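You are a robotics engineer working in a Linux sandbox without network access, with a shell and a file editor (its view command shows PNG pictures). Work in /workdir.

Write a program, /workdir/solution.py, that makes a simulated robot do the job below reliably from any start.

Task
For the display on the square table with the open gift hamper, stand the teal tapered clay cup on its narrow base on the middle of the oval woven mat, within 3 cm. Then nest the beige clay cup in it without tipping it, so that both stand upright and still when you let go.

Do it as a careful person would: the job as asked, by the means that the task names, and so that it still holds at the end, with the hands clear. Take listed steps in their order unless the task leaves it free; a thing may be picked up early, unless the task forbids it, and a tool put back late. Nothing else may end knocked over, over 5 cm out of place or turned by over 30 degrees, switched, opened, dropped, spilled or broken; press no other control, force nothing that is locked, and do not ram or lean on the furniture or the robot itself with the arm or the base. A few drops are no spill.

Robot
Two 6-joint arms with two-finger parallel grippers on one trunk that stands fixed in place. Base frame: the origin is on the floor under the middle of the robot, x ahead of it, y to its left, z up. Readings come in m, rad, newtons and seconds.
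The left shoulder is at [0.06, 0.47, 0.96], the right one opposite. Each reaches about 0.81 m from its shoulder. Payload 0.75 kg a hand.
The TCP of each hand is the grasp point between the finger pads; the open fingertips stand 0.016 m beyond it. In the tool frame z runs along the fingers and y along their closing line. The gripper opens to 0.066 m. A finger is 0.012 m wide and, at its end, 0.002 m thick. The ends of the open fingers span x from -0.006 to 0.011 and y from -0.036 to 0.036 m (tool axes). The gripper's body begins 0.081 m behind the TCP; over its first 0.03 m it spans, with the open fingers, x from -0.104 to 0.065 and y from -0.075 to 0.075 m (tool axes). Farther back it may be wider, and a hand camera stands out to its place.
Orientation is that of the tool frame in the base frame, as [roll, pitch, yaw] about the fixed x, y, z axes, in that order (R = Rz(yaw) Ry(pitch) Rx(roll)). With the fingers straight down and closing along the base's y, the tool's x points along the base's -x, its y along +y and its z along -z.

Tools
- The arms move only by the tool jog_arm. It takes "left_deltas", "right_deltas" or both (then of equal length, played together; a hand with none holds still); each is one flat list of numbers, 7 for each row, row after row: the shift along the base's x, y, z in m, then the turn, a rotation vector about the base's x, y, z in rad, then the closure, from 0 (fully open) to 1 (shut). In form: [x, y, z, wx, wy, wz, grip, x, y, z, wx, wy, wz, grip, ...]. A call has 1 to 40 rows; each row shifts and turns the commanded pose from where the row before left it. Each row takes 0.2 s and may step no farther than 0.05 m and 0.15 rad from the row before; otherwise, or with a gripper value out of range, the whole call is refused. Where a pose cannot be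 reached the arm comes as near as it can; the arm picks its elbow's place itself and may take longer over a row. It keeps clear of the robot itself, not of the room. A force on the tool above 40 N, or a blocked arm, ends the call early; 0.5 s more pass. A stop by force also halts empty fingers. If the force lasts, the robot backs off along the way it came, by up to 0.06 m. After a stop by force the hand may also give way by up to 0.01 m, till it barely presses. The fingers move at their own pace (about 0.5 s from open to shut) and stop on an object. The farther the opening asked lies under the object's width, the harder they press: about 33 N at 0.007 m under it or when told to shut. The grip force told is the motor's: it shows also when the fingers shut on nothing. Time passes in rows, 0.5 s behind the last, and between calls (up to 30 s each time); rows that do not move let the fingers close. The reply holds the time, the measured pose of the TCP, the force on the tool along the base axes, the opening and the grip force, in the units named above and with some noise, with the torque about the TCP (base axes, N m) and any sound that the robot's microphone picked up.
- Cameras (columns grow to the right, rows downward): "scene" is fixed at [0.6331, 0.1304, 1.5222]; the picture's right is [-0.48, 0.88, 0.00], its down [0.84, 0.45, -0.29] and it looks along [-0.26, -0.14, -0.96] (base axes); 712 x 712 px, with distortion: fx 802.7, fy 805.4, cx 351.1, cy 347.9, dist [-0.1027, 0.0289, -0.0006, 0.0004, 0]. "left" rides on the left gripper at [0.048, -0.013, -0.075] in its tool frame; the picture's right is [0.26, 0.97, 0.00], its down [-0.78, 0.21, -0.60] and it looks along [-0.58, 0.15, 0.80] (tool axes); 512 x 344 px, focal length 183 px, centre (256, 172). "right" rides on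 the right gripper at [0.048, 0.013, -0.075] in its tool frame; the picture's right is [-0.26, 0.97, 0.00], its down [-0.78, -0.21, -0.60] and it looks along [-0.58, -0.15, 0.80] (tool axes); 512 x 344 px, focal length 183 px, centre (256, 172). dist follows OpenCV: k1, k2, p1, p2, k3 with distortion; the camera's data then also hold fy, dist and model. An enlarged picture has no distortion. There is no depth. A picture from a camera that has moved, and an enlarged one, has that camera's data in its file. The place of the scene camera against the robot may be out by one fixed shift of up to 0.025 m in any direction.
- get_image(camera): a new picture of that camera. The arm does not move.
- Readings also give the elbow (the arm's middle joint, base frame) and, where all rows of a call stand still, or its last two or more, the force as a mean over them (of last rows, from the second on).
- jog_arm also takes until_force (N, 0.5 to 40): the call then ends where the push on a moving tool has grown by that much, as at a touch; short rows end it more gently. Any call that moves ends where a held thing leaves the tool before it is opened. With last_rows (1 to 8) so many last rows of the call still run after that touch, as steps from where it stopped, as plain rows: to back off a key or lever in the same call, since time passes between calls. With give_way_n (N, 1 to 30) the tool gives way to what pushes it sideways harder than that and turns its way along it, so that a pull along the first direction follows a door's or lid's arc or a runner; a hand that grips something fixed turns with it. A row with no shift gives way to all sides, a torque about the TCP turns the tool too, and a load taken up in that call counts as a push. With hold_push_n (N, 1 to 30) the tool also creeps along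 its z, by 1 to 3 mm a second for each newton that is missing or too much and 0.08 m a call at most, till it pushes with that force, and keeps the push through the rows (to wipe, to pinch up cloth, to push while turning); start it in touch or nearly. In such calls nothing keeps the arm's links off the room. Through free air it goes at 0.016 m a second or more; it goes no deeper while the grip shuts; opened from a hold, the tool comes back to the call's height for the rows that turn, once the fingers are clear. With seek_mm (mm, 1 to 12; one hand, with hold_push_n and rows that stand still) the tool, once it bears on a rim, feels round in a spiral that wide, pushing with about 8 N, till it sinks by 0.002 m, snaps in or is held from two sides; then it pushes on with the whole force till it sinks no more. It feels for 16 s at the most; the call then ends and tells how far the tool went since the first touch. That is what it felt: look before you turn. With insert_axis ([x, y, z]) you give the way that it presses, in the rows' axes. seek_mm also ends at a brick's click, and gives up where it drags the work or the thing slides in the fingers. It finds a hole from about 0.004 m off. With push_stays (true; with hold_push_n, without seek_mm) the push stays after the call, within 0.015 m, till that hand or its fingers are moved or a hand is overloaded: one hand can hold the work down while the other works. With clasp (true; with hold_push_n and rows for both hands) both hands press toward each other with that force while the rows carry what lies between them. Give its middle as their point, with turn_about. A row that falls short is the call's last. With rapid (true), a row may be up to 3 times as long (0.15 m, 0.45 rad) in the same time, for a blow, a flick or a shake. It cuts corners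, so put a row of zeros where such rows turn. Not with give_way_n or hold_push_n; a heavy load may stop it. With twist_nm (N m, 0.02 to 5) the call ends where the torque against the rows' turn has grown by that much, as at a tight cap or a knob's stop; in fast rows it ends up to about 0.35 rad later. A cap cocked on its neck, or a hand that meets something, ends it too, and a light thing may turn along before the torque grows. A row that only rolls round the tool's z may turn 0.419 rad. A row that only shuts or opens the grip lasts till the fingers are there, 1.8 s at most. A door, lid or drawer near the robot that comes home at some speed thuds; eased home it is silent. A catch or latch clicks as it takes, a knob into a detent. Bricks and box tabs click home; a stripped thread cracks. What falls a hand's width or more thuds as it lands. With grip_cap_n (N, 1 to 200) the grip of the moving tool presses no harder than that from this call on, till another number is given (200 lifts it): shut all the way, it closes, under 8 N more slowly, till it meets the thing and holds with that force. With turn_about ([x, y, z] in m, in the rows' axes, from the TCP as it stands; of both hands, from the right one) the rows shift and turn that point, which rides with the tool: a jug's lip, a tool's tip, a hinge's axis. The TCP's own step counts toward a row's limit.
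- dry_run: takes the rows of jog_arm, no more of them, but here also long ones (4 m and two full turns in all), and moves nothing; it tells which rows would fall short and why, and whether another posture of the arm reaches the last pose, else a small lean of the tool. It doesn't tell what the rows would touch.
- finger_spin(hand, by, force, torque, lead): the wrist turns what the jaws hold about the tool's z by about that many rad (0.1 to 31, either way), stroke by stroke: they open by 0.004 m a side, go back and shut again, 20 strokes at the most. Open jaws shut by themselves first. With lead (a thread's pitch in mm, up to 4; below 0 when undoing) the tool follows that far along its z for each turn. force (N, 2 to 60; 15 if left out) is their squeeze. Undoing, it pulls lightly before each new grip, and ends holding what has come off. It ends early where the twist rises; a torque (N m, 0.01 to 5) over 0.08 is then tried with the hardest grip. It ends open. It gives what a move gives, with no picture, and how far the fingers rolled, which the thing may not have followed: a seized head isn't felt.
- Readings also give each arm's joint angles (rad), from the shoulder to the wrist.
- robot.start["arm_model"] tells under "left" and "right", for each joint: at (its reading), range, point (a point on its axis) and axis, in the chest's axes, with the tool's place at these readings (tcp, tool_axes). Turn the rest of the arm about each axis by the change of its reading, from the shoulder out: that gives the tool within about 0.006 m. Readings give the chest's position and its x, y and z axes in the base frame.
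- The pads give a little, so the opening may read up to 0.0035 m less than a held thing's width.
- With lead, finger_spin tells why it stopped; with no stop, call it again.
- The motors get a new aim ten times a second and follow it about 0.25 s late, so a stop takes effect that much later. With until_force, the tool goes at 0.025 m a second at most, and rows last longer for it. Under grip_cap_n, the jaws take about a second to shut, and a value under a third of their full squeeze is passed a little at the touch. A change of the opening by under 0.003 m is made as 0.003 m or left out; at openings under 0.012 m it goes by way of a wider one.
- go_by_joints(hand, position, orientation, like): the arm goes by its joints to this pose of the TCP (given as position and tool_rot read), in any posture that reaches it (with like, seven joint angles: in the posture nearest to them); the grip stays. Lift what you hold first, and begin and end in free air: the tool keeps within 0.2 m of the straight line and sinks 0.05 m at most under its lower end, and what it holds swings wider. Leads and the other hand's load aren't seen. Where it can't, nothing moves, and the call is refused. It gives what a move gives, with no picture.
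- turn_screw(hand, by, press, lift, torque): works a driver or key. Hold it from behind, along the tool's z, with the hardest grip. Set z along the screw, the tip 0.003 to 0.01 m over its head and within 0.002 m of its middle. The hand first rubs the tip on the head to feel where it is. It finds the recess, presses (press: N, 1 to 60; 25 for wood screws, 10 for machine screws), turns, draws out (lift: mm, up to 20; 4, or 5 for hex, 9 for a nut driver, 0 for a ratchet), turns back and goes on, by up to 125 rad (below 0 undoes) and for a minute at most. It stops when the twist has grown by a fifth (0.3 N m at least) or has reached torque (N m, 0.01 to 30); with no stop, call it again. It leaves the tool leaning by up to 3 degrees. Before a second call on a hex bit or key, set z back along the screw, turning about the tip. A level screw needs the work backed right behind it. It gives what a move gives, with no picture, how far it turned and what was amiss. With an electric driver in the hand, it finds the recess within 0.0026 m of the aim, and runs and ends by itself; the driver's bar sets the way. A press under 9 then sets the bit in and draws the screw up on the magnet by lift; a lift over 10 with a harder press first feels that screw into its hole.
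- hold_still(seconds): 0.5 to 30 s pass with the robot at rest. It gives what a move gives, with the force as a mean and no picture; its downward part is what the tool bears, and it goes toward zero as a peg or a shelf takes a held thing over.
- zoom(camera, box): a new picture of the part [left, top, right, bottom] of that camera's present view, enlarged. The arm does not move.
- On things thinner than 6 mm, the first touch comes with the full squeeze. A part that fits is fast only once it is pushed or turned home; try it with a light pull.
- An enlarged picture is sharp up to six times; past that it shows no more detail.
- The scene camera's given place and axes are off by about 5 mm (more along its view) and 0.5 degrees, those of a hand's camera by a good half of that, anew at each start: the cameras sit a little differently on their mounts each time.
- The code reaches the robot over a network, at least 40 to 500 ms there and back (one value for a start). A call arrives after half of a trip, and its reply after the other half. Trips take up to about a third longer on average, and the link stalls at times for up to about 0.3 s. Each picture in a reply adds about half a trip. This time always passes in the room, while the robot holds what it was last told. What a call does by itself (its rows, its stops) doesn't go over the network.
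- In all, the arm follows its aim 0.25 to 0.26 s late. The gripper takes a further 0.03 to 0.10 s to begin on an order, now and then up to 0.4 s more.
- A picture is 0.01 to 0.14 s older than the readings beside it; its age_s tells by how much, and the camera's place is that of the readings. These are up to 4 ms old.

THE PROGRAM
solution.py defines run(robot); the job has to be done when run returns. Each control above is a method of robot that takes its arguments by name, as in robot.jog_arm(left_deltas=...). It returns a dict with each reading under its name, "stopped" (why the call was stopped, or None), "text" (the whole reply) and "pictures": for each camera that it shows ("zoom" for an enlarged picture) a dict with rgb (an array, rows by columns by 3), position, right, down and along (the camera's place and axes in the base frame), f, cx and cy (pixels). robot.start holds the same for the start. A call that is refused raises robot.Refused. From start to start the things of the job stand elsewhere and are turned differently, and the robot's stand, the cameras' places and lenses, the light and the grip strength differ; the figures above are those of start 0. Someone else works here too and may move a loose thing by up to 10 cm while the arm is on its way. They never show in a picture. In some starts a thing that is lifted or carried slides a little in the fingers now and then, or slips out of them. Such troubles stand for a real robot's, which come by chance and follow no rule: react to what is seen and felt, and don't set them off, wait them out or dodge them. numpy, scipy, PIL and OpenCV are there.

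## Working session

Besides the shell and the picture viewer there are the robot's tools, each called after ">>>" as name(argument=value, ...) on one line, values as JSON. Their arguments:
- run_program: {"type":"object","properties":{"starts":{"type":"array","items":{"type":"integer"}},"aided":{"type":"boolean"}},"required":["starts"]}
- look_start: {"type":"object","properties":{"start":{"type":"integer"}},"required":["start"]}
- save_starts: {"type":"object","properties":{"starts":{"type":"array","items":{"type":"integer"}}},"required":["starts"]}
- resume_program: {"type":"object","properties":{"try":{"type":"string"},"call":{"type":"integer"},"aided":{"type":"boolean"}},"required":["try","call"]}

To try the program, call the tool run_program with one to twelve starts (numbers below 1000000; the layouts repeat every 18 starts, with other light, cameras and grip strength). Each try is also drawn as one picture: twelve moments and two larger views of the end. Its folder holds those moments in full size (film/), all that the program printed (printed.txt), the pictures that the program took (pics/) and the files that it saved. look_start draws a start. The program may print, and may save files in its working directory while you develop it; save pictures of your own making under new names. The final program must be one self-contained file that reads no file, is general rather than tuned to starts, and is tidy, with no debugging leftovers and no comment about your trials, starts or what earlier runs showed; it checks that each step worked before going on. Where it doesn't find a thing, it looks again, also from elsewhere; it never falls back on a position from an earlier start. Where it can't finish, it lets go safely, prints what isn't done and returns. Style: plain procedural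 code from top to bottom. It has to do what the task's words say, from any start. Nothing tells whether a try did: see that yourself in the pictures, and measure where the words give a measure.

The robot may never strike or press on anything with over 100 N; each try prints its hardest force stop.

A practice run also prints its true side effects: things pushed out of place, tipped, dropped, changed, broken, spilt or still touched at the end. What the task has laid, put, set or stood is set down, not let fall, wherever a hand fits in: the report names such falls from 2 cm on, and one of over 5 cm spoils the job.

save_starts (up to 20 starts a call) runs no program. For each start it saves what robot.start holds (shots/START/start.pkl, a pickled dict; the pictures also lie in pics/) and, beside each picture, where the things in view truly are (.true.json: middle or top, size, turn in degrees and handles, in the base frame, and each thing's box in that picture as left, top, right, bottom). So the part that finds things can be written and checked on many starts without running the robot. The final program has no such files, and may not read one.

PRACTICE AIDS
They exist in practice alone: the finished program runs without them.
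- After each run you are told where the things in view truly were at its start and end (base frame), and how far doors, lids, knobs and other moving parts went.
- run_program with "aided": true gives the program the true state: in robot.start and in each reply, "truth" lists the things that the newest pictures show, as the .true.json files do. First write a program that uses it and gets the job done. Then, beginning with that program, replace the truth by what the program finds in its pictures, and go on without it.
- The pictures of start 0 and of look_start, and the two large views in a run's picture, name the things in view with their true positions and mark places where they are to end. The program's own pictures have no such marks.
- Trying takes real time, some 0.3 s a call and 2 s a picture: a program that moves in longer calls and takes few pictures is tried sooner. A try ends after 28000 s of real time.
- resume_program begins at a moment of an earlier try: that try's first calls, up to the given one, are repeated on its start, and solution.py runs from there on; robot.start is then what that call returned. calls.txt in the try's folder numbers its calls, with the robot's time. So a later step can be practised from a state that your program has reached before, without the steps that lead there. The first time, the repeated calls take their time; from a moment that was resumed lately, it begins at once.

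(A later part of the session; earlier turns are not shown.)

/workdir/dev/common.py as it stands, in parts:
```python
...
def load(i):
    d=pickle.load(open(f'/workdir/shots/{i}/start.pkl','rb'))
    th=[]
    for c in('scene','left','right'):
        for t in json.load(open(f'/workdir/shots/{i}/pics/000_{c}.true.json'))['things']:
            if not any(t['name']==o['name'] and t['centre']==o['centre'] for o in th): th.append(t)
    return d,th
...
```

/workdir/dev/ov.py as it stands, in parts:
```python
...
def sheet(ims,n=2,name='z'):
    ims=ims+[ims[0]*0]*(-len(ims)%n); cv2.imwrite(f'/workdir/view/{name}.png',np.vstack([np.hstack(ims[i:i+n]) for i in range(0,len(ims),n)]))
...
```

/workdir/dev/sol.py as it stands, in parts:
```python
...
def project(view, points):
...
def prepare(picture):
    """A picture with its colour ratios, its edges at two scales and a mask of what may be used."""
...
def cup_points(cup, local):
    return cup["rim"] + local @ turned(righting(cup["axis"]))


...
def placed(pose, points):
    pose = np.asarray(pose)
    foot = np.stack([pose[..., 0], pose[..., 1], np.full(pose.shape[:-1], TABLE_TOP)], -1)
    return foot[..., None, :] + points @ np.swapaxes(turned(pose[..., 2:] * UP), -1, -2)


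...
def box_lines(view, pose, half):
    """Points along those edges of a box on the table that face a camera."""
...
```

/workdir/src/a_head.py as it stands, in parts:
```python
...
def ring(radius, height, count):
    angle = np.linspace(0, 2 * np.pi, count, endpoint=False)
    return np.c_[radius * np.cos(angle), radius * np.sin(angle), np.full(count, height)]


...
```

>>> run_program(starts=[2,3,7,8,9,10,11,17], aided=true)

```text
start 2: the program ran to its end; ended at 139 s after 100 calls; force stops 0; side effects: none; picture: runs/016_start2/film.png
truly, at the start (base frame, m): clay cup middle [0.573, 0.22, 0.661], turned -135.0 degrees; oval woven mat middle [0.429, 0.05, 0.623], turned -135.0 degrees; clay cup middle [0.458, -0.145, 0.661], turned -142.0 degrees; agarbatti stick middle [0.38, -0.037, 0.712], turned -135.0 degrees; snack jar middle [0.631, 0.141, 0.717], turned -170.0 degrees; incense holder middle [0.373, -0.044, 0.641], turned -135.0 degrees; snack jar middle [0.617, 0.064, 0.718], turned -162.0 degrees; incense box middle [0.538, -0.19, 0.737], turned -143.0 degrees; snack jar middle [0.696, 0.106, 0.736], turned -178.0 degrees; incense box middle [0.686, 0.039, 0.756], turned -115.0 degrees; snack jar middle [0.601, -0.062, 0.726], turned -146.0 degrees
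truly, at the end (base frame, m): clay cup middle [0.425, 0.05, 0.667], turned -161.0 degrees; oval woven mat middle [0.429, 0.05, 0.623], turned -135.0 degrees; clay cup middle [0.425, 0.051, 0.702], turned 164.0 degrees; agarbatti stick middle [0.38, -0.037, 0.712], turned -135.0 degrees
Done: the cups stand nested on the middle of the mat.
S teal:l14 d+2 S beige:r28 in36(41 t2,1 y5) rel29/2°(35 t0,2 y1) S rise 33.5/2.0°(35 t0,2 y1) | 138s 100 calls cpu 27

start 3: the program ran to its end; ended at 276 s after 215 calls; force stops 0; side effects: none; picture: runs/016_start3/film.png
truly, at the start (base frame, m): clay cup middle [0.54, -0.492, 0.661], turned -180.0 degrees; oval woven mat middle [0.318, -0.51, 0.623], turned 180.0 degrees; clay cup middle [0.203, -0.674, 0.661], turned 9.0 degrees; agarbatti stick middle [0.221, -0.537, 0.712], turned -180.0 degrees; snack jar middle [0.46, -0.633, 0.718], turned 153.0 degrees; snack jar middle [0.525, -0.589, 0.717], turned 145.0 degrees; incense box middle [0.491, -0.699, 0.756], turned -160.0 degrees; snack jar middle [0.546, -0.659, 0.736], turned 137.0 degrees; snack jar middle [0.359, -0.711, 0.726], turned 169.0 degrees; spice jar middle [0.432, -0.718, 0.725], turned 161.0 degrees; incense holder middle [0.212, -0.537, 0.641], turned 180.0 degrees; hamper insert middle [0.453, -0.677, 0.654], turned -147.0 degrees; hamper lid middle [0.517, -0.776, 0.763], turned -147.0 degrees; hamper box middle [0.468, -0.7, 0.672], turned -147.0 degrees; incense box middle [0.225, -0.757, 0.737], turned 172.0 degrees
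truly, at the end (base frame, m): clay cup middle [0.316, -0.507, 0.667], turned 145.0 degrees; oval woven mat middle [0.318, -0.51, 0.623], turned -180.0 degrees; clay cup middle [0.316, -0.506, 0.703], turned 1.0 degrees; agarbatti stick middle [0.221, -0.537, 0.712], turned -180.0 degrees
Done: the cups stand nested on the middle of the mat.
S teal:r21 d-3 S teal:r21 d-1 S beige:r7 in42(43 t2,3 y11) rel44/2°(44 t0,2 y11) in42(42 t4,1 y-7) rel42/4°(43 t0,4 y-7) in42(45 t1,2 y-15) rel44/1°(45 t0,2 y-15) in38(36 t1,2 y1) rel36/2°(36 t0,3 y0) S rise None/3.2°(36 t0,3 y0) rise 35.0/3.0°(36 t0,3 y0) | 276s 215 calls cpu 41

start 7: the program ran to its end; ended at 329 s after 266 calls; force stops 0; side effects: none; picture: runs/016_start7/film.png
truly, at the start (base frame, m): clay cup middle [0.573, 0.219, 0.661], turned -135.0 degrees; oval woven mat middle [0.428, 0.049, 0.623], turned -135.0 degrees; clay cup middle [0.473, -0.135, 0.661], turned 128.0 degrees; agarbatti stick middle [0.379, -0.038, 0.712], turned -135.0 degrees; incense box middle [0.537, -0.191, 0.737], turned -143.0 degrees; snack jar middle [0.6, -0.063, 0.726], turned -146.0 degrees; incense holder middle [0.373, -0.045, 0.641], turned -135.0 degrees; spice jar middle [0.656, -0.017, 0.725], turned -154.0 degrees; snack jar middle [0.616, 0.063, 0.718], turned -162.0 degrees; incense box middle [0.685, 0.038, 0.756], turned -115.0 degrees; snack jar middle [0.631, 0.14, 0.717], turned -170.0 degrees; hamper insert middle [0.643, 0.027, 0.654], turned -102.0 degrees; hamper lid middle [0.758, 0.002, 0.763], turned -102.0 degrees; hamper box middle [0.669, 0.021, 0.672], turned -102.0 degrees; snack jar middle [0.695, 0.106, 0.736], turned -178.0 degrees; display table middle [0.58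, -0.017, 0.31], turned -135.0 degrees
truly, at the end (base frame, m): clay cup middle [0.432, 0.041, 0.667], turned -175.0 degrees; oval woven mat middle [0.429, 0.049, 0.623], turned -135.0 degrees; clay cup middle [0.432, 0.041, 0.703], turned 113.0 degrees; agarbatti stick middle [0.379, -0.038, 0.712], turned -135.0 degrees; incense holder middle [0.373, -0.045, 0.641], turned -135.0 degrees
Done: the cups stand nested on the middle of the mat.
S teal:l21 d-0 S beige:r-14 lost S beige:r28 in44(45 t2,2 y13) rel43/3°(45 t0,3 y13) in41(41 t1,2 y-6) rel40/3°(42 t0,3 y-5) S rise None/2.1°(42 t0,3 y-5) rise 40.5/3.5°(42 t0,3 y-5) beige:l14 in44(43 t1,2 y-11) rel42/1°(44 t0,2 y-10) in44(45 t0,2 y17) rel44/2°(45 t0,2 y17) in37(36 t1,3 y-1) rel35/3°(36 t0,3 y0) S rise 33.5/3.1°(36 t0,3 y0) | 329s 266 calls cpu 44

start 8: the program ran to its end; ended at 155 s after 102 calls; force stops 0; side effects: none; picture: runs/016_start8/film.png
truly, at the start (base frame, m): clay cup middle [0.597, 0.167, 0.661], turned -135.0 degrees; oval woven mat middle [0.453, -0.003, 0.623], turned -135.0 degrees; clay cup middle [0.49, -0.189, 0.661], turned -66.0 degrees; agarbatti stick middle [0.403, -0.09, 0.712], turned -135.0 degrees; incense box middle [0.561, -0.243, 0.737], turned -143.0 degrees; snack jar middle [0.624, -0.115, 0.726], turned -146.0 degrees; incense holder middle [0.397, -0.097, 0.641], turned -135.0 degrees; snack jar middle [0.641, 0.011, 0.718], turned -162.0 degrees; spice jar middle [0.68, -0.069, 0.725], turned -154.0 degrees; incense box middle [0.709, -0.014, 0.756], turned -115.0 degrees; snack jar middle [0.655, 0.088, 0.717], turned -170.0 degrees; hamper insert middle [0.667, -0.025, 0.654], turned -102.0 degrees; snack jar middle [0.719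, 0.053, 0.736], turned -178.0 degrees; hamper lid middle [0.782, -0.05, 0.763], turned -102.0 degrees; hamper box middle [0.693, -0.031, 0.672], turned -102.0 degrees
truly, at the end (base frame, m): clay cup middle [0.458, 0.0, 0.667], turned -152.0 degrees; oval woven mat middle [0.453, -0.003, 0.623], turned -135.0 degrees; clay cup middle [0.458, 0.0, 0.701], turned -44.0 degrees; agarbatti stick middle [0.403, -0.09, 0.712], turned -135.0 degrees; incense holder middle [0.397, -0.097, 0.641], turned -135.0 degrees
Done: the cups stand nested on the middle of the mat.
S teal:l28 d+4 S beige:r-7 in40(41 t1,1 y0) rel33/1°(34 t0,0 y0) S rise 33.0/0.6°(34 t0,0 y0) | 155s 102 calls cpu 25

start 9: the program ran to its end; ended at 142 s after 95 calls; force stops 0; side effects: none; picture: runs/016_start9/film.png
truly, at the start (base frame, m): clay cup middle [0.621, 0.222, 0.661], turned 128.0 degrees; oval woven mat middle [0.468, 0.018, 0.623], turned -135.0 degrees; clay cup middle [0.511, -0.187, 0.661], turned -135.0 degrees; agarbatti stick middle [0.419, -0.069, 0.712], turned -135.0 degrees; incense holder middle [0.412, -0.076, 0.641], turned -135.0 degrees; snack jar middle [0.67, 0.109, 0.717], turned -170.0 degrees; snack jar middle [0.656, 0.032, 0.718], turned -162.0 degrees; incense box middle [0.577, -0.222, 0.737], turned -143.0 degrees; snack jar middle [0.735, 0.075, 0.736], turned -178.0 degrees; snack jar middle [0.639, -0.094, 0.726], turned -146.0 degrees; incense box middle [0.724, 0.007, 0.756], turned -115.0 degrees
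truly, at the end (base frame, m): clay cup middle [0.471, 0.024, 0.667], turned 107.0 degrees; oval woven mat middle [0.468, 0.019, 0.623], turned -135.0 degrees; clay cup middle [0.471, 0.023, 0.702], turned -109.0 degrees; agarbatti stick middle [0.419, -0.069, 0.712], turned -135.0 degrees
Done: the cups stand nested on the middle of the mat.
S teal:l28 d+2 S beige:r28 in43(44 t3,1 y10) rel33/1°(35 t0,1 y0) S rise 34.0/1.2°(35 t0,1 y0) | 142s 95 calls cpu 25

start 10: the program ran to its end; ended at 192 s after 143 calls; force stops 0; side effects: none; picture: runs/016_start10/film.png
truly, at the start (base frame, m): clay cup middle [0.599, 0.204, 0.661], turned 128.0 degrees; oval woven mat middle [0.465, 0.015, 0.623], turned -135.0 degrees; clay cup middle [0.511, -0.162, 0.661], turned -29.0 degrees; agarbatti stick middle [0.415, -0.073, 0.712], turned -135.0 degrees; incense box middle [0.573, -0.225, 0.737], turned -143.0 degrees; incense holder middle [0.409, -0.079, 0.641], turned -135.0 degrees; snack jar middle [0.667, 0.105, 0.717], turned -170.0 degrees; snack jar middle [0.636, -0.098, 0.726], turned -146.0 degrees; snack jar middle [0.653, 0.029, 0.718], turned -162.0 degrees
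truly, at the end (base frame, m): clay cup middle [0.472, 0.015, 0.667], turned 130.0 degrees; oval woven mat middle [0.465, 0.015, 0.623], turned -135.0 degrees; clay cup middle [0.472, 0.015, 0.703], turned -122.0 degrees; agarbatti stick middle [0.415, -0.073, 0.712], turned -135.0 degrees
Done: the cups stand nested on the middle of the mat.
S teal:l28 d+2 S beige:r21 lost S beige:r28 in46(45 t2,2 y17) rel46/3°(45 t0,3 y17) in47(46 t2,1 y-3) rel36/4°(36 t0,4 y0) S rise 35.0/3.8°(36 t0,4 y0) | 192s 143 calls cpu 34

start 11: the program ran to its end; ended at 147 s after 99 calls; force stops 0; side effects: none; picture: runs/016_start11/film.png
truly, at the start (base frame, m): clay cup middle [0.61, 0.206, 0.661], turned 59.0 degrees; oval woven mat middle [0.465, 0.015, 0.623], turned -135.0 degrees; clay cup middle [0.484, -0.179, 0.661], turned 150.0 degrees; agarbatti stick middle [0.415, -0.073, 0.712], turned -135.0 degrees; incense box middle [0.573, -0.226, 0.737], turned -143.0 degrees; incense holder middle [0.409, -0.079, 0.641], turned -135.0 degrees; snack jar middle [0.636, -0.098, 0.726], turned -146.0 degrees; snack jar middle [0.667, 0.105, 0.717], turned -170.0 degrees; snack jar middle [0.653, 0.028, 0.718], turned -162.0 degrees; spice jar middle [0.692, -0.052, 0.725], turned -154.0 degrees; snack jar middle [0.731, 0.071, 0.736], turned -178.0 degrees; incense box middle [0.721, 0.004, 0.756], turned -115.0 degrees; hamper insert middle [0.679, -0.008, 0.654], turned -102.0 degrees; hamper lid middle [0.794, -0.032, 0.763], turned -102.0 degrees
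truly, at the end (base frame, m): clay cup middle [0.472, 0.02, 0.667], turned 32.0 degrees; oval woven mat middle [0.465, 0.015, 0.623], turned -135.0 degrees; clay cup middle [0.473, 0.02, 0.703], turned 104.0 degrees; agarbatti stick middle [0.415, -0.073, 0.712], turned -135.0 degrees
Done: the cups stand nested on the middle of the mat.
S teal:l28 d+1 S beige:r28 in42(36 t3,1 y0) rel41/4°(36 t0,4 y0) S rise 35.5/3.5°(36 t0,4 y0) | 147s 99 calls cpu 25

start 17: the program ran to its end; ended at 157 s after 121 calls; force stops 0; side effects: none; picture: runs/016_start17/film.png
truly, at the start (base frame, m): clay cup middle [0.625, 0.205, 0.661], turned 30.0 degrees; oval woven mat middle [0.496, 0.024, 0.623], turned -135.0 degrees; clay cup middle [0.528, -0.16, 0.661], turned 33.0 degrees; agarbatti stick middle [0.447, -0.064, 0.712], turned -135.0 degrees; incense box middle [0.605, -0.216, 0.737], turned -143.0 degrees; incense holder middle [0.441, -0.07, 0.641], turned -135.0 degrees; snack jar middle [0.668, -0.089, 0.726], turned -146.0 degrees; snack jar middle [0.684, 0.038, 0.718], turned -162.0 degrees; spice jar middle [0.724, -0.042, 0.725], turned -154.0 degrees; snack jar middle [0.699, 0.114, 0.717], turned -170.0 degrees; incense box middle [0.753, 0.013, 0.756], turned -115.0 degrees; hamper insert middle [0.71, 0.002, 0.654], turned -102.0 degrees; hamper box middle [0.737, -0.004, 0.672], turned -102.0 degrees; snack jar middle [0.763, 0.08, 0.736], turned -178.0 degrees
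truly, at the end (base frame, m): clay cup middle [0.498, 0.029, 0.667], turned 6.0 degrees; oval woven mat middle [0.496, 0.024, 0.623], turned -135.0 degrees; clay cup middle [0.498, 0.029, 0.701], turned 78.0 degrees; agarbatti stick middle [0.447, -0.064, 0.712], turned -135.0 degrees
Done: the cups stand nested on the middle of the mat.
S teal:l28 d+1 S beige:r35 lost S beige:r28 in46(46 t0,2 y-6) rel35/1°(34 t0,1 y0) S rise None/1.1°(34 t0,1 y0) rise 33.5/0.5°(34 t0,1 y0) | 157s 121 calls cpu 31
```

>>> run_program(starts=[18,19,20,21,22,23,24,25,26,27,28,29], aided=true)

```text
start 18: the program ran to its end; ended at 437 s after 233 calls; force stops 0; side effects: none; picture: runs/017_start18/film.png
truly, at the start (base frame, m): clay cup middle [0.587, 0.177, 0.661], turned -135.0 degrees; oval woven mat middle [0.443, 0.007, 0.623], turned -135.0 degrees; clay cup middle [0.487, -0.17, 0.661], turned 137.0 degrees; agarbatti stick middle [0.393, -0.081, 0.712], turned -135.0 degrees; incense box middle [0.552, -0.233, 0.737], turned -143.0 degrees; snack jar middle [0.645, 0.097, 0.717], turned -170.0 degrees; incense holder middle [0.387, -0.087, 0.641], turned -135.0 degrees; snack jar middle [0.614, -0.106, 0.726], turned -146.0 degrees; snack jar middle [0.631, 0.021, 0.718], turned -162.0 degrees; snack jar middle [0.709, 0.063, 0.736], turned -178.0 degrees; incense box middle [0.699, -0.004, 0.756], turned -115.0 degrees; spice jar middle [0.67, -0.059, 0.725], turned -154.0 degrees
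truly, at the end (base frame, m): clay cup middle [0.442, 0.01, 0.667], turned -146.0 degrees; oval woven mat middle [0.443, 0.007, 0.623], turned -135.0 degrees; clay cup middle [0.487, -0.17, 0.661], turned 137.0 degrees; agarbatti stick middle [0.393, -0.081, 0.712], turned -135.0 degrees; incense holder middle [0.387, -0.087, 0.641], turned -135.0 degrees; snack jar middle [0.631, 0.021, 0.718], turned -162.0 degrees; snack jar middle [0.614, -0.106, 0.726], turned -146.0 degrees; snack jar middle [0.645, 0.097, 0.717], turned -170.0 degrees; hamper insert middle [0.657, -0.015, 0.654], turned -102.0 degrees; spice jar middle [0.67, -0.059, 0.725], turned -154.0 degrees; incense box middle [0.552, -0.233, 0.737], turned -143.0 degrees; incense box middle [0.699, -0.004, 0.756], turned -115.0 degrees; hamper box middle [0.683, -0.021, 0.672], turned -102.0 degrees; snack jar middle [0.709, 0.063, 0.736], turned -178.0 degrees; display table middle [0.594, -0.059, 0.31], turned -135.0 degrees; hamper lid middle [0.772, -0.04, 0.763], turned -102.0 degrees
Not done: the teal cup is not on the middle of the mat
S #14 no-teal-standing teal:l28 lost S #30 no-teal-standing teal:l21 lost S #42 no-teal-standing teal:l21 lost S #54 no-teal-standing teal:l21 lost S #66 no-teal-standing teal:l28 lost S #80 no-teal-standing teal:l28 lost S #91 no-teal-standing teal:l28 lost S #102 no-teal-standing teal:l28 lost S #118 no-teal-standing teal:l28 lost S #129 no-teal-standing teal:l28 lost S #140 no-teal-standing teal:l28 lost S #151 no-teal-standing teal:l28 lost S #163 no-teal-standing teal:l28 lost S #174 no-teal-standing teal:l-21 lost S #191 no-teal-standing teal:l-14 lost S teal:l21 d+3 | 437s 233 calls cpu 96

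start 19: the program ran to its end; ended at 171 s after 109 calls; force stops 0; side effects: none; picture: runs/017_start19/film.png
truly, at the start (base frame, m): clay cup middle [0.62, 0.214, 0.661], turned -135.0 degrees; oval woven mat middle [0.476, 0.045, 0.623], turned -135.0 degrees; clay cup middle [0.496, -0.158, 0.661], turned -49.0 degrees; agarbatti stick middle [0.426, -0.043, 0.712], turned -135.0 degrees; incense box middle [0.585, -0.196, 0.737], turned -143.0 degrees; incense holder middle [0.42, -0.049, 0.641], turned -135.0 degrees; snack jar middle [0.678, 0.135, 0.717], turned -170.0 degrees; snack jar middle [0.647, -0.068, 0.726], turned -146.0 degrees; snack jar middle [0.664, 0.058, 0.718], turned -162.0 degrees; snack jar middle [0.742, 0.101, 0.736], turned -178.0 degrees
truly, at the end (base frame, m): clay cup middle [0.474, 0.047, 0.667], turned -166.0 degrees; oval woven mat middle [0.476, 0.045, 0.623], turned -135.0 degrees; clay cup middle [0.474, 0.047, 0.702], turned -22.0 degrees; agarbatti stick middle [0.426, -0.043, 0.712], turned -135.0 degrees
Done: the cups stand nested on the middle of the mat.
S teal:l28 d+4 S beige:r35 lost S beige:r35 #73 no-beige-slid #75 slide-7 #88 slide-10 in41(44 t0,2 y1) rel32/1°(35 t0,1 y0) S rise None/2.1°(35 t0,1 y0) rise 33.5/1.2°(35 t0,1 y0) | 171s 109 calls cpu 33

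start 20: the program ran to its end; ended at 180 s after 145 calls; force stops 3, the hardest at 40 N; side effects: none; picture: runs/017_start20/film.png
truly, at the start (base frame, m): clay cup middle [0.573, 0.22, 0.661], turned -135.0 degrees; oval woven mat middle [0.429, 0.05, 0.623], turned -135.0 degrees; clay cup middle [0.458, -0.145, 0.661], turned -142.0 degrees; agarbatti stick middle [0.38, -0.037, 0.712], turned -135.0 degrees; snack jar middle [0.631, 0.141, 0.717], turned -170.0 degrees; snack jar middle [0.617, 0.064, 0.718], turned -162.0 degrees; incense holder middle [0.373, -0.044, 0.641], turned -135.0 degrees; snack jar middle [0.696, 0.106, 0.736], turned -178.0 degrees; incense box middle [0.686, 0.039, 0.756], turned -115.0 degrees; incense box middle [0.538, -0.19, 0.737], turned -143.0 degrees; snack jar middle [0.601, -0.062, 0.726], turned -146.0 degrees; spice jar middle [0.656, -0.016, 0.725], turned -154.0 degrees; hamper insert middle [0.643, 0.028, 0.654], turned -102.0 degrees; hamper box middle [0.67, 0.022, 0.672], turned -102.0 degrees
truly, at the end (base frame, m): clay cup middle [0.433, 0.04, 0.667], turned -170.0 degrees; oval woven mat middle [0.429, 0.05, 0.623], turned -135.0 degrees; clay cup middle [0.433, 0.04, 0.703], turned -98.0 degrees; agarbatti stick middle [0.38, -0.037, 0.712], turned -135.0 degrees; incense holder middle [0.373, -0.044, 0.641], turned -135.0 degrees
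Done: the cups stand nested on the middle of the mat.
S teal:l14 d+3 S beige:r-14 in46(43 t2,1 y-9) rel44/2°(44 t0,2 y-9) in46(43 t2,1 y8) rel44/1°(44 t0,1 y8) #114!stopped in row 1 (right hand): the force on the to #122!stopped in row 1 (right hand): the force on the to #123!stopped in row 3 (right hand): the force on the to in39(35 t4,0 y0) rel37/3°(36 t0,3 y0) S rise None/2.8°(36 t0,3 y0) rise 34.0/2.7°(36 t0,3 y0) | 180s 145 calls cpu 28

start 21: the program ran to its end; ended at 133 s after 93 calls; force stops 0; side effects: none; picture: runs/017_start21/film.png
truly, at the start (base frame, m): clay cup middle [0.54, -0.492, 0.661], turned -180.0 degrees; oval woven mat middle [0.318, -0.51, 0.623], turned 180.0 degrees; clay cup middle [0.203, -0.674, 0.661], turned 9.0 degrees; agarbatti stick middle [0.221, -0.537, 0.712], turned -180.0 degrees; snack jar middle [0.46, -0.633, 0.718], turned 153.0 degrees; snack jar middle [0.525, -0.589, 0.717], turned 145.0 degrees; incense box middle [0.491, -0.699, 0.756], turned -160.0 degrees; snack jar middle [0.359, -0.711, 0.726], turned 169.0 degrees; snack jar middle [0.546, -0.659, 0.736], turned 137.0 degrees; spice jar middle [0.432, -0.718, 0.725], turned 161.0 degrees; hamper lid middle [0.517, -0.776, 0.763], turned -147.0 degrees; incense holder middle [0.212, -0.537, 0.641], turned 180.0 degrees; hamper insert middle [0.453, -0.677, 0.654], turned -147.0 degrees; incense box middle [0.225, -0.757, 0.737], turned 172.0 degrees; hamper box middle [0.468, -0.7, 0.672], turned -147.0 degrees
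truly, at the end (base frame, m): clay cup middle [0.316, -0.515, 0.667], turned 121.0 degrees; oval woven mat middle [0.318, -0.51, 0.623], turned -180.0 degrees; clay cup middle [0.316, -0.514, 0.703], turned 85.0 degrees; agarbatti stick middle [0.221, -0.537, 0.712], turned -180.0 degrees
Done: the cups stand nested on the middle of the mat.
S teal:r21 d-2 S beige:r-14 in37(36 t2,2 y0) rel37/4°(36 t0,4 y0) S rise 35.5/4.1°(36 t0,4 y0) | 133s 93 calls cpu 25

start 22: the program ran to its end; ended at 224 s after 179 calls; force stops 0; side effects: none; picture: runs/017_start22/film.png
truly, at the start (base frame, m): clay cup middle [0.597, 0.158, 0.661], turned 55.0 degrees; oval woven mat middle [0.465, -0.016, 0.623], turned -135.0 degrees; clay cup middle [0.498, -0.202, 0.661], turned -127.0 degrees; agarbatti stick middle [0.416, -0.103, 0.712], turned -135.0 degrees; incense holder middle [0.409, -0.11, 0.641], turned -135.0 degrees; incense box middle [0.574, -0.256, 0.737], turned -143.0 degrees; snack jar middle [0.637, -0.128, 0.726], turned -146.0 degrees; snack jar middle [0.653, -0.002, 0.718], turned -162.0 degrees
truly, at the end (base frame, m): clay cup middle [0.467, -0.025, 0.667], turned 50.0 degrees; oval woven mat middle [0.465, -0.016, 0.623], turned -135.0 degrees; clay cup middle [0.467, -0.025, 0.704], turned -166.0 degrees; agarbatti stick middle [0.416, -0.103, 0.712], turned -135.0 degrees; incense holder middle [0.41, -0.11, 0.641], turned -135.0 degrees
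Done: the cups stand nested on the middle of the mat.
S teal:l28 #27!stopped in row 5 (left hand): the held thing left  S teal:l28 #58 slide-12 d+3 S #82 no-beige-standing beige:r-7 lost S beige:r28 #114 slide-30 in43(44 t1,1 y14) rel43/1°(45 t0,2 y14) in39(37 t2,3 y0) rel34/4°(37 t0,4 y0) S rise 35.5/4.3°(37 t0,4 y0) | 224s 179 calls cpu 43

start 23: the program ran to its end; ended at 289 s after 221 calls; force stops 0; side effects: none; picture: runs/017_start23/film.png
truly, at the start (base frame, m): clay cup middle [0.59, 0.189, 0.661], turned -27.0 degrees; oval woven mat middle [0.452, -0.002, 0.623], turned -135.0 degrees; clay cup middle [0.497, -0.18, 0.661], turned 27.0 degrees; agarbatti stick middle [0.402, -0.09, 0.712], turned -135.0 degrees; incense box middle [0.561, -0.243, 0.737], turned -143.0 degrees; snack jar middle [0.623, -0.115, 0.726], turned -146.0 degrees; incense holder middle [0.396, -0.096, 0.641], turned -135.0 degrees; snack jar middle [0.64, 0.011, 0.718], turned -162.0 degrees; spice jar middle [0.679, -0.068, 0.725], turned -154.0 degrees; snack jar middle [0.654, 0.088, 0.717], turned -170.0 degrees; incense box middle [0.708, -0.013, 0.756], turned -115.0 degrees; hamper insert middle [0.666, -0.025, 0.654], turned -102.0 degrees; snack jar middle [0.718, 0.054, 0.736], turned -178.0 degrees; hamper lid middle [0.781, -0.049, 0.763], turned -102.0 degrees; hamper box middle [0.692, -0.03, 0.672], turned -102.0 degrees
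truly, at the end (base frame, m): clay cup middle [0.463, 0.0, 0.667], turned -28.0 degrees; oval woven mat middle [0.452, -0.002, 0.623], turned -135.0 degrees; clay cup middle [0.463, 0.0, 0.702], turned 44.0 degrees; agarbatti stick middle [0.403, -0.09, 0.712], turned -135.0 degrees; incense holder middle [0.396, -0.096, 0.641], turned -135.0 degrees
Done: the cups stand nested on the middle of the mat.
S teal:l28 d+2 S NOPLAN S beige:r-7 #86 slide-8 in46(44 t1,2 y-11) rel44/3°(44 t0,3 y-11) in43(42 t2,2 y6) rel43/3°(42 t0,4 y6) in44(45 t0,2 y14) rel44/1°(45 t0,2 y14) in39(34 t1,1 y0) rel34/2°(35 t0,1 y0) S rise None/1.6°(35 t0,1 y0) rise 33.5/1.3°(35 t0,1 y0) | 288s 221 calls cpu 34

start 24: the program ran to its end; ended at 235 s after 146 calls; force stops 0; side effects: none; picture: runs/017_start24/film.png
truly, at the start (base frame, m): clay cup middle [0.3, 0.709, 0.661], turned -90.0 degrees; oval woven mat middle [0.318, 0.487, 0.623], turned -90.0 degrees; clay cup middle [0.468, 0.373, 0.661], turned 66.0 degrees; agarbatti stick middle [0.345, 0.39, 0.712], turned -90.0 degrees; snack jar middle [0.519, 0.528, 0.726], turned -101.0 degrees; snack jar middle [0.441, 0.629, 0.718], turned -117.0 degrees; incense holder middle [0.345, 0.381, 0.641], turned -90.0 degrees; incense box middle [0.565, 0.394, 0.737], turned -98.0 degrees; spice jar middle [0.526, 0.601, 0.725], turned -109.0 degrees; snack jar middle [0.397, 0.694, 0.717], turned -125.0 degrees; incense box middle [0.507, 0.66, 0.756], turned -70.0 degrees; snack jar middle [0.467, 0.715, 0.736], turned -133.0 degrees; hamper insert middle [0.485, 0.622, 0.654], turned -57.0 degrees; hamper box middle [0.508, 0.637, 0.672], turned -57.0 degrees; hamper lid middle [0.584, 0.686, 0.763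], turned -57.0 degrees; display table middle [0.472, 0.547, 0.31], turned -90.0 degrees
truly, at the end (base frame, m): clay cup middle [0.322, 0.491, 0.667], turned -137.0 degrees; oval woven mat middle [0.318, 0.487, 0.623], turned -90.0 degrees; clay cup middle [0.322, 0.491, 0.704], turned 79.0 degrees; agarbatti stick middle [0.345, 0.39, 0.712], turned -90.0 degrees; incense holder middle [0.345, 0.381, 0.641], turned -90.0 degrees
Done: the cups stand nested on the middle of the mat.
S teal:l28 lost S teal:l-21 #41 slide-11 d+1 S teal:l14 d-2 S beige:l-7 in40(37 t3,4 y0) rel37/2°(37 t0,7 y0) S rise None/4.3°(37 t0,7 y0) rise 36.0/6.9°(37 t0,7 y0) | 235s 146 calls cpu 40

start 25: the program ran to its end; ended at 179 s after 105 calls; force stops 0; side effects: none; picture: runs/017_start25/film.png
truly, at the start (base frame, m): clay cup middle [0.573, 0.219, 0.661], turned -135.0 degrees; oval woven mat middle [0.428, 0.049, 0.623], turned -135.0 degrees; clay cup middle [0.473, -0.135, 0.661], turned 128.0 degrees; agarbatti stick middle [0.379, -0.038, 0.712], turned -135.0 degrees; incense box middle [0.537, -0.191, 0.737], turned -143.0 degrees; snack jar middle [0.631, 0.14, 0.717], turned -170.0 degrees; snack jar middle [0.6, -0.063, 0.726], turned -146.0 degrees; incense holder middle [0.373, -0.045, 0.641], turned -135.0 degrees; snack jar middle [0.616, 0.063, 0.718], turned -162.0 degrees; snack jar middle [0.695, 0.106, 0.736], turned -178.0 degrees; spice jar middle [0.656, -0.017, 0.725], turned -154.0 degrees; incense box middle [0.685, 0.038, 0.756], turned -115.0 degrees; hamper insert middle [0.643, 0.027, 0.654], turned -102.0 degrees; hamper lid middle [0.758, 0.002, 0.763], turned -102.0 degrees; hamper box middle [0.669,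 0.021, 0.672], turned -102.0 degrees; display table middle [0.58, -0.017, 0.31], turned -135.0 degrees
truly, at the end (base frame, m): clay cup middle [0.422, 0.042, 0.667], turned -149.0 degrees; oval woven mat middle [0.428, 0.049, 0.623], turned -135.0 degrees; clay cup middle [0.422, 0.042, 0.702], turned 175.0 degrees; agarbatti stick middle [0.379, -0.038, 0.712], turned -135.0 degrees; incense holder middle [0.373, -0.045, 0.641], turned -135.0 degrees
Done: the cups stand nested on the middle of the mat.
S teal:l21 d+2 S beige:r-7 in39(38 t0,1 y-1) rel34/0°(35 t0,1 y0) S rise None/1.3°(35 t0,1 y0) rise 33.5/0.6°(35 t0,1 y0) | 179s 105 calls cpu 29

start 26: the program ran to its end; ended at 223 s after 183 calls; force stops 0; side effects: none; picture: runs/017_start26/film.png
truly, at the start (base frame, m): clay cup middle [0.597, 0.167, 0.661], turned -135.0 degrees; oval woven mat middle [0.453, -0.003, 0.623], turned -135.0 degrees; clay cup middle [0.49, -0.189, 0.661], turned -66.0 degrees; agarbatti stick middle [0.403, -0.09, 0.712], turned -135.0 degrees; incense box middle [0.561, -0.243, 0.737], turned -143.0 degrees; snack jar middle [0.624, -0.115, 0.726], turned -146.0 degrees; incense holder middle [0.397, -0.097, 0.641], turned -135.0 degrees; spice jar middle [0.68, -0.069, 0.725], turned -154.0 degrees; snack jar middle [0.641, 0.011, 0.718], turned -162.0 degrees; incense box middle [0.709, -0.014, 0.756], turned -115.0 degrees; snack jar middle [0.655, 0.088, 0.717], turned -170.0 degrees; hamper insert middle [0.667, -0.025, 0.654], turned -102.0 degrees; hamper lid middle [0.782, -0.05, 0.763], turned -102.0 degrees; snack jar middle [0.719, 0.053, 0.736], turned -178.0 degrees
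truly, at the end (base frame, m): clay cup middle [0.451, 0.001, 0.667], turned -149.0 degrees; oval woven mat middle [0.453, -0.003, 0.623], turned -135.0 degrees; clay cup middle [0.451, 0.001, 0.702], turned -77.0 degrees; agarbatti stick middle [0.403, -0.09, 0.712], turned -135.0 degrees
Done: the cups stand nested on the middle of the mat.
S teal:l28 d+5 S beige:r0 in42(44 t0,1 y-11) rel43/1°(44 t0,2 y-11) in42(44 t0,2 y11) rel42/1°(44 t0,2 y11) in44(45 t2,2 y-17) rel44/3°(45 t0,3 y-17) in40(39 t1,2 y-3) rel33/0°(35 t0,1 y0) S rise 33.5/3.0°(35 t0,1 y0) | 222s 183 calls cpu 29

start 27: the program ran to its end; ended at 230 s after 202 calls; force stops 0; side effects: none; picture: runs/017_start27/film.png
truly, at the start (base frame, m): clay cup middle [0.621, 0.222, 0.661], turned 128.0 degrees; oval woven mat middle [0.468, 0.018, 0.623], turned -135.0 degrees; clay cup middle [0.511, -0.187, 0.661], turned -135.0 degrees; agarbatti stick middle [0.419, -0.069, 0.712], turned -135.0 degrees; incense box middle [0.577, -0.222, 0.737], turned -143.0 degrees; incense holder middle [0.412, -0.076, 0.641], turned -135.0 degrees; snack jar middle [0.639, -0.094, 0.726], turned -146.0 degrees; snack jar middle [0.656, 0.032, 0.718], turned -162.0 degrees; spice jar middle [0.695, -0.048, 0.725], turned -154.0 degrees; incense box middle [0.724, 0.007, 0.756], turned -115.0 degrees; snack jar middle [0.67, 0.109, 0.717], turned -170.0 degrees; hamper insert middle [0.682, -0.004, 0.654], turned -102.0 degrees; hamper box middle [0.709, -0.01, 0.672], turned -102.0 degrees; snack jar middle [0.735, 0.075, 0.736], turned -178.0 degrees; hamper lid middle [0.797, -0.029, 0.763], turned -102.0 degrees
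truly, at the end (base frame, m): clay cup middle [0.473, 0.019, 0.667], turned 126.0 degrees; oval woven mat middle [0.468, 0.019, 0.623], turned -135.0 degrees; clay cup middle [0.473, 0.019, 0.702], turned -90.0 degrees; agarbatti stick middle [0.419, -0.069, 0.712], turned -135.0 degrees
Done: the cups stand nested on the middle of the mat.
S teal:l28 d+1 S beige:r28 in42(41 t1,1 y6) rel41/2°(42 t0,2 y5) in44(45 t0,2 y15) rel43/2°(45 t0,2 y15) in43(43 t1,2 y-9) rel43/3°(44 t0,3 y-9) in41(41 t1,1 y5) rel34/2°(35 t0,2 y0) S rise 34.5/1.8°(35 t0,2 y0) | 230s 202 calls cpu 30

start 28: the program ran to its end; ended at 192 s after 131 calls; force stops 0; side effects: none; picture: runs/017_start28/film.png
truly, at the start (base frame, m): clay cup middle [0.599, 0.204, 0.661], turned 128.0 degrees; oval woven mat middle [0.465, 0.015, 0.623], turned -135.0 degrees; clay cup middle [0.511, -0.162, 0.661], turned -29.0 degrees; agarbatti stick middle [0.415, -0.073, 0.712], turned -135.0 degrees; incense box middle [0.573, -0.225, 0.737], turned -143.0 degrees; incense holder middle [0.409, -0.079, 0.641], turned -135.0 degrees; snack jar middle [0.636, -0.098, 0.726], turned -146.0 degrees; spice jar middle [0.692, -0.051, 0.725], turned -154.0 degrees; snack jar middle [0.653, 0.029, 0.718], turned -162.0 degrees; incense box middle [0.721, 0.004, 0.756], turned -115.0 degrees; hamper insert middle [0.679, -0.008, 0.654], turned -102.0 degrees; snack jar middle [0.667, 0.105, 0.717], turned -170.0 degrees; hamper box middle [0.705, -0.013, 0.672], turned -102.0 degrees; hamper lid middle [0.794, -0.032, 0.763], turned -102.0 degrees; snack jar middle [0.731, 0.071, 0.736], turned -178.0 degrees
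truly, at the end (base frame, m): clay cup middle [0.461, 0.014, 0.667], turned 95.0 degrees; oval woven mat middle [0.465, 0.015, 0.623], turned -135.0 degrees; clay cup middle [0.462, 0.014, 0.703], turned -121.0 degrees; agarbatti stick middle [0.415, -0.073, 0.712], turned -135.0 degrees; incense holder middle [0.409, -0.079, 0.641], turned -135.0 degrees
Done: the cups stand nested on the middle of the mat.
S teal:l28 #24 slide-16 d+5 S beige:r21 in44(44 t1,2 y-12) rel44/1°(45 t0,2 y-12) #105 slide+9 in43(41 t0,2 y5) rel36/4°(36 t0,5 y0) S rise None/4.0°(36 t0,5 y0) rise 35.0/4.7°(36 t0,5 y0) | 192s 131 calls cpu 28

start 29: the program ran to its end; ended at 223 s after 209 calls; force stops 0; side effects: none; picture: runs/017_start29/film.png
truly, at the start (base frame, m): clay cup middle [0.61, 0.206, 0.661], turned 59.0 degrees; oval woven mat middle [0.465, 0.015, 0.623], turned -135.0 degrees; clay cup middle [0.484, -0.179, 0.661], turned 150.0 degrees; agarbatti stick middle [0.415, -0.073, 0.712], turned -135.0 degrees; incense holder middle [0.409, -0.079, 0.641], turned -135.0 degrees; snack jar middle [0.667, 0.105, 0.717], turned -170.0 degrees; incense box middle [0.573, -0.226, 0.737], turned -143.0 degrees; snack jar middle [0.653, 0.028, 0.718], turned -162.0 degrees; snack jar middle [0.636, -0.098, 0.726], turned -146.0 degrees
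truly, at the end (base frame, m): clay cup middle [0.47, 0.019, 0.667], turned 59.0 degrees; oval woven mat middle [0.465, 0.015, 0.623], turned -135.0 degrees; clay cup middle [0.47, 0.019, 0.702], turned 95.0 degrees; agarbatti stick middle [0.415, -0.072, 0.712], turned -135.0 degrees
Done: the cups stand nested on the middle of the mat.
S teal:l28 d+0 S beige:r28 #60 slide-10 in46(42 t3,4 y8) rel46/2°(43 t0,6 y9) in45(45 t2,4 y15) rel47/3°(45 t0,4 y15) #122 slide+7 in45(43 t1,2 y-10) rel45/3°(44 t0,3 y-10) in46(44 t2,3 y11) rel46/4°(44 t0,4 y11) in41(37 t1,2 y2) rel37/1°(35 t0,1 y0) S rise 34.5/1.0°(35 t0,1 y0) | 223s 209 calls cpu 29
```

```bash
cd /workdir; cat dev/ov.py; sed -n 1,45p runs/017_start18/log.txt | cut -c1-220
```

```text
from common import *
import sol as S
def spots(run):
    L=pickle.load(open(f'/workdir/runs/{run}/log.pkl','rb')); pic=None; out=[]
    for n,name,k,r in L:
        if name=='jog_arm': rd=r
        if name=='get_image': pic=(k['camera'],r)
        if name=='zoom': pic=None
        if name=='look': lk=r
        if name=='spot' and pic and pic[0]!='scene':
            p=dict(pic[1]['pictures'][pic[0]],**lk['cam']); free=np.unpackbits(k['free'])[:344*512].reshape(344,512).astype(np.float32)
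            out.append(dict(run=run,n=n,p=p,free=free,cup=r,colour=k['colour'],guess=k['guess'],a=k['a'],truth=pic[1].get('truth'),look=lk,hand=pic[0]))
    return out
def draw(x,cups,scale=1.3):
    v=S.prepare(x['p']); im=cv2.resize(x['p']['rgb'][...,::-1],None,fx=scale,fy=scale,interpolation=cv2.INTER_CUBIC)
    fr=cv2.resize(x['free'],None,fx=scale,fy=scale); cv2.drawContours(im,cv2.findContours((fr>.5).astype(np.uint8),cv2.RETR_LIST,cv2.CHAIN_APPROX_NONE)[0],-1,(255,0,0),1)
    for c,col in zip(cups,((0,0,255),(0,255,0),(255,0,255))):
        if c:
            a,b,w=S.cup_lines(v,c)
            for q in (S.project(v,c['rim']+a)+.5)*scale-.5: cv2.circle(im,tuple(q.round().astype(int)),1,col,-1)
    cv2.putText(im,'%s %d %s'%(x['run'],x['n'],x['colour']),(2,im.shape[0]-6),0,.5,(255,255,255)); return im
def sheet(ims,n=2,name='z'):
    ims=ims+[ims[0]*0]*(-len(ims)%n); cv2.imwrite(f'/workdir/view/{name}.png',np.vstack([np.hstack(ims[i:i+n]) for i in range(0,len(ims),n)]))
if __name__=='__main__':
    X=[x for x in spots(sys.argv[1]) if str(x['n']) in sys.argv[2:]]
    sheet([draw(x,[x['cup']]) for x in X])
#1 4.8s l 21 rows d=[-293.  -53.   -7.] -> [0.1376, 0.1856, 0.9764] err [ 1.  2. -5.] deg [1. 1. 0.] F [1.6, -0.9, -8.2] w 0.0661/0N 
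#2 9.4s r 20 rows d=[-202.  -79.  -31.] -> [0.1374, -0.1871, 0.9778] err [ 1. -3. -3.] deg [-1.  1. -0.] F [1.0, 0.2, -8.6] w 0.0661/0N 
#3 get_image scene [0.587, 0.177, 0.661] t0 y-135 [0.487, -0.17, 0.661] t0 y137
#4 zoom scene [0.587, 0.177, 0.661] t0 y-135 [0.487, -0.17, 0.661] t0 y137
    spot teal mapping rim [0.5923 0.1883 0.7069] moved [ 0.6  0.5 -9.1] tilt [-0.   0.2] val 1.00 seen 1.00 sharp 1.30 tint 0.68
#5 zoom scene [0.587, 0.177, 0.661] t0 y-135 [0.487, -0.17, 0.661] t0 y137
    spot beige mapping rim [ 0.4906 -0.1528  0.7116] moved [ 0.9 -1.6 -4.4] tilt [1.7 0.2] val 1.01 seen 1.00 sharp 1.38 tint 0.88
  ** S
    survey {'hamper': [0.688, -0.011, -1.787], 'mat': [0.451, 0.023, 0.765], 'carton': [0.555, -0.219, 0.638], 'holder': [0.393, -0.074, 0.0]} {'teal': [0.593, 0.189, 0.701], 'beige': [0.491, -0.156, 0.701]} {'hamper': (
    plan teal ('cost 1.58', 'left', (-1.0), array([21., 18.]), 'turn -18', [[0.593, 0.189, 0.729], [0.489, 0.134, 0.735], [0.451, 0.023, 0.735]])
#6 19.2s l 23 rows d=[445.  36. -15.] -> [0.5777, 0.2196, 0.968] err [-5. -2.  4.] deg [ 1. -1. -0.] F [-21.3, 13.3, -5.5] w 0.0441/0N 
#7 get_image left [0.587, 0.177, 0.661] t0 y-135 [0.487, -0.17, 0.661] t0 y137
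    look turn [-1.7  1.8  0.8] (154) place [-60.  -0.  -4.] (70) => skew [-1.7  1.7  0.7] shift [-60.  -0.  -4.]
    plan teal ('cost 4.20', 'left', (-1.0), array([35.,  6.]), 'turn -12', [[0.593, 0.189, 0.761], [0.505, 0.12, 0.761], [0.451, 0.023, 0.761]])
#8 22.5s l 7 rows d=[62.  8. 23.] -> [0.6415, 0.2278, 0.9891] err [ 1. -0. -1.] deg [-0.  0.  0.] F [-7.5, 3.2, 2.1] w 0.0441/0N 
#9 get_image left [0.587, 0.177, 0.661] t0 y-135 [0.487, -0.17, 0.661] t0 y137
    look turn [-0.2  0.  -0.1] (287) place [ -8. -19.   1.] (42) => skew [-1.8  1.7  0.6] shift [-60. -20.  -3.]
    plan teal ('cost 3.28', 'left', (-1.0), array([28.,  6.]), 'turn -18', [[0.593, 0.189, 0.761], [0.505, 0.12, 0.761], [0.451, 0.023, 0.761]])
#10 25.3s l 4 rows d=[ -9.  23. -12.] -> [0.6356, 0.2489, 0.9764] err [ 4. -2. -1.] deg [-0. -1.  0.] F [7.9, -4.5, 3.4] w 0.0441/0N 
#11 get_image left [0.587, 0.177, 0.661] t0 y-135 [0.487, -0.17, 0.661] t0 y137
    look turn [-0.1 -0.1 -0. ] (278) place [-15.  -8.   1.] (39) => skew [-1.9  1.7  0.6] shift [-60. -28.  -1.]
    plan teal ('cost 3.06', 'left', (-1.0), array([28.,  6.]), 'turn -12', [[0.593, 0.189, 0.761], [0.505, 0.12, 0.761], [0.451, 0.023, 0.761]])
#12 28.5s l 7 rows d=[  14.    2. -196.] -> [0.6427, 0.2532, 0.7837] err [-7.  3.  3.] deg [ 0.  0. -0.] F [-10.9, 4.5, 6.0] w 0.0441/0N 
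#13 29.3s l 1 rows d=[ 7. -3. -3.] -> [0.6493, 0.251, 0.7778] err [-0.  1. -3.] deg [-0.  0.  0.] F [-20.3, 8.3, 5.9] w 0.0441/0N 
#14 get_image left [0.587, 0.177, 0.661] t0 y-135 [0.487, -0.17, 0.661] t0 y137
    look turn [ 0.4 -0.5  1.4] (182) place [-15.   0.  -2.] (34) => skew [-1.6  1.2  1.8] shift [-60. -28.  -3.]
  ** #14 no-teal-standing
  ** teal:l28 lost
#15 31.5s l 4 rows d=[ 0.  0. 50.] -> [0.6456, 0.2536, 0.7975] err [ -4.   3. -30.] deg [ 1.  2. -0.] F [-1.6, 1.6, -9.7] w 0.0441/0N 
#16 32.8s l 3 rows d=[ 4. -3. 30.] -> [0.6511, 0.2509, 0.8274] err [ 2. -0. -0.] deg [0. 0. 0.] F [2.2, -0.7, -8.5] w 0.0441/0N 
#17 33.8s l 2 rows d=[0. 0. 0.] -> [0.6518, 0.2508, 0.829] err [ 1. -0.  2.] deg [-0. -0.  0.] F [5.4, -1.6, -8.0] w 0.0441/0N 
#18 39.6s l 26 rows d=[-515.  -67.  152.] -> [0.1438, 0.1819, 1.0062] err [ 7. -2. 25.] deg [-2.  1.  1.] F [0.9, -1.5, -7.9] w 0.0441/0N 
#19 get_image scene [0.587, 0.177, 0.661] t0 y-135 [0.487, -0.17, 0.661] t0 y137
#20 zoom scene [0.587, 0.177, 0.661] t0 y-135 [0.487, -0.17, 0.661] t0 y137
    spot teal mapping rim [0.5923 0.1883 0.707 ] moved [ 0.6  0.5 -9. ] tilt [-0.   0.2] val 1.00 seen 1.00 sharp 1.30 tint 0.67
#21 zoom scene [0.587, 0.177, 0.661] t0 y-135 [0.487, -0.17, 0.661] t0 y137
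    spot beige mapping rim [ 0.4906 -0.1528  0.7116] moved [ 0.9 -1.6 -4.4] tilt [1.7 0.1] val 1.01 seen 1.00 sharp 1.39 tint 0.76
  ** S
    survey {'hamper': [0.688, -0.011, -1.787], 'carton': [0.555, -0.219, 0.638], 'holder': [0.393, -0.074, 0.0], 'mat': [0.451, 0.023, 0.761]} {'teal': [0.593, 0.189, 0.701], 'beige': [0.491, -0.156, 0.701]} {'hamper': (
    plan teal ('cost 2.95', 'left', (1.0), array([ 28., -54.]), 'turn -24', [[0.593, 0.189, 0.761], [0.505, 0.12, 0.761], [0.451, 0.023, 0.761]])
#22 48.8s l 22 rows d=[465.  22. -32.] -> [0.6058, 0.2031, 0.9779] err [-3. -1.  4.] deg [-1. -0. -1.] F [-21.5, 9.2, -3.6] w 0.0441/0N 
#23 get_image left [0.587, 0.177, 0.661] t0 y-135 [0.487, -0.17, 0.661] t0 y137
    look turn [-0.6  0.7 -1.7] (332) place [27.  1. -4.] (48) => skew [-2.2  1.9  0.2] shift [-33. -27.  -7.]
    plan teal ('cost 1.95', 'left', (1.0), array([ 28., -66.]), 'turn -30', [[0.593, 0.189, 0.729], [0.489, 0.134, 0.735], [0.451, 0.023, 0.735]])
#24 51.6s l 5 rows d=[-11.  -1.  -5.] -> [0.5984, 0.2005, 0.9674] err [ 3. -2. -6.] deg [-0.  0.  0.] F [12.2, -5.6, 3.9] w 0.0441/0N 
```

```bash
cd /workdir/dev; cat > t_pl.py <<'EOF'
from ov import *
np.set_printoptions(suppress=True,precision=1,linewidth=200)
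def looks(run):
    L=pickle.load(open(f'/workdir/runs/{run}/log.pkl','rb')); out=[]; st=L[0][3]
    for n,name,k,r in L:
        if name=='get_image': pic=r
        if name=='look': out.append(dict(run=run,n=n,k=k,p=dict(pic['pictures'][k['hand']],**r['cam']),truth=pic.get('truth'),raw=pic,start=st,**r))
    return out
def outline(view,things,cups):
    loops=[S.cup_points(c,S.ring(S.RIM_RADIUS,0,24)) for c in cups]
    for name,loop in(("holder",S.ring(S.HOLDER_RADIUS,0.015,24)),("mat",S.ring(1,1,56)*[*S.MAT_HALF,S.MAT_THICK])):
        if name in things: loops+=[S.placed(things[name],loop)]
    for name,half in(("hamper",S.HAMPER_HALF),("carton",S.CARTON_HALF)):
        if name in things: loops+=S.box_lines(view,things[name],np.array(half))
    return np.vstack(loops)
def show(x,shifts,scale=1.4):
    v=S.prepare(x['p']); im=cv2.resize(x['p']['rgb'][...,::-1],None,fx=scale,fy=scale,interpolation=cv2.INTER_CUBIC)
    P=outline(v,x['things'],x['cups'].values())
    for s,col in zip(shifts,((0,0,255),(0,255,0))):
        for q in (S.project(v,P-s)+.5)*scale-.5: cv2.circle(im,tuple(q.round().astype(int)),1,col,-1)
    return im
if __name__=='__main__':
    X={x['n']:x for x in looks('017_start18')}
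    sheet([show(X[7],[np.zeros(3),np.array([.066,.012,.004])]),show(X[23],[np.zeros(3),np.array([.039,.039,.004])])])
EOF
python t_pl.py
```

```text
(no output)
```

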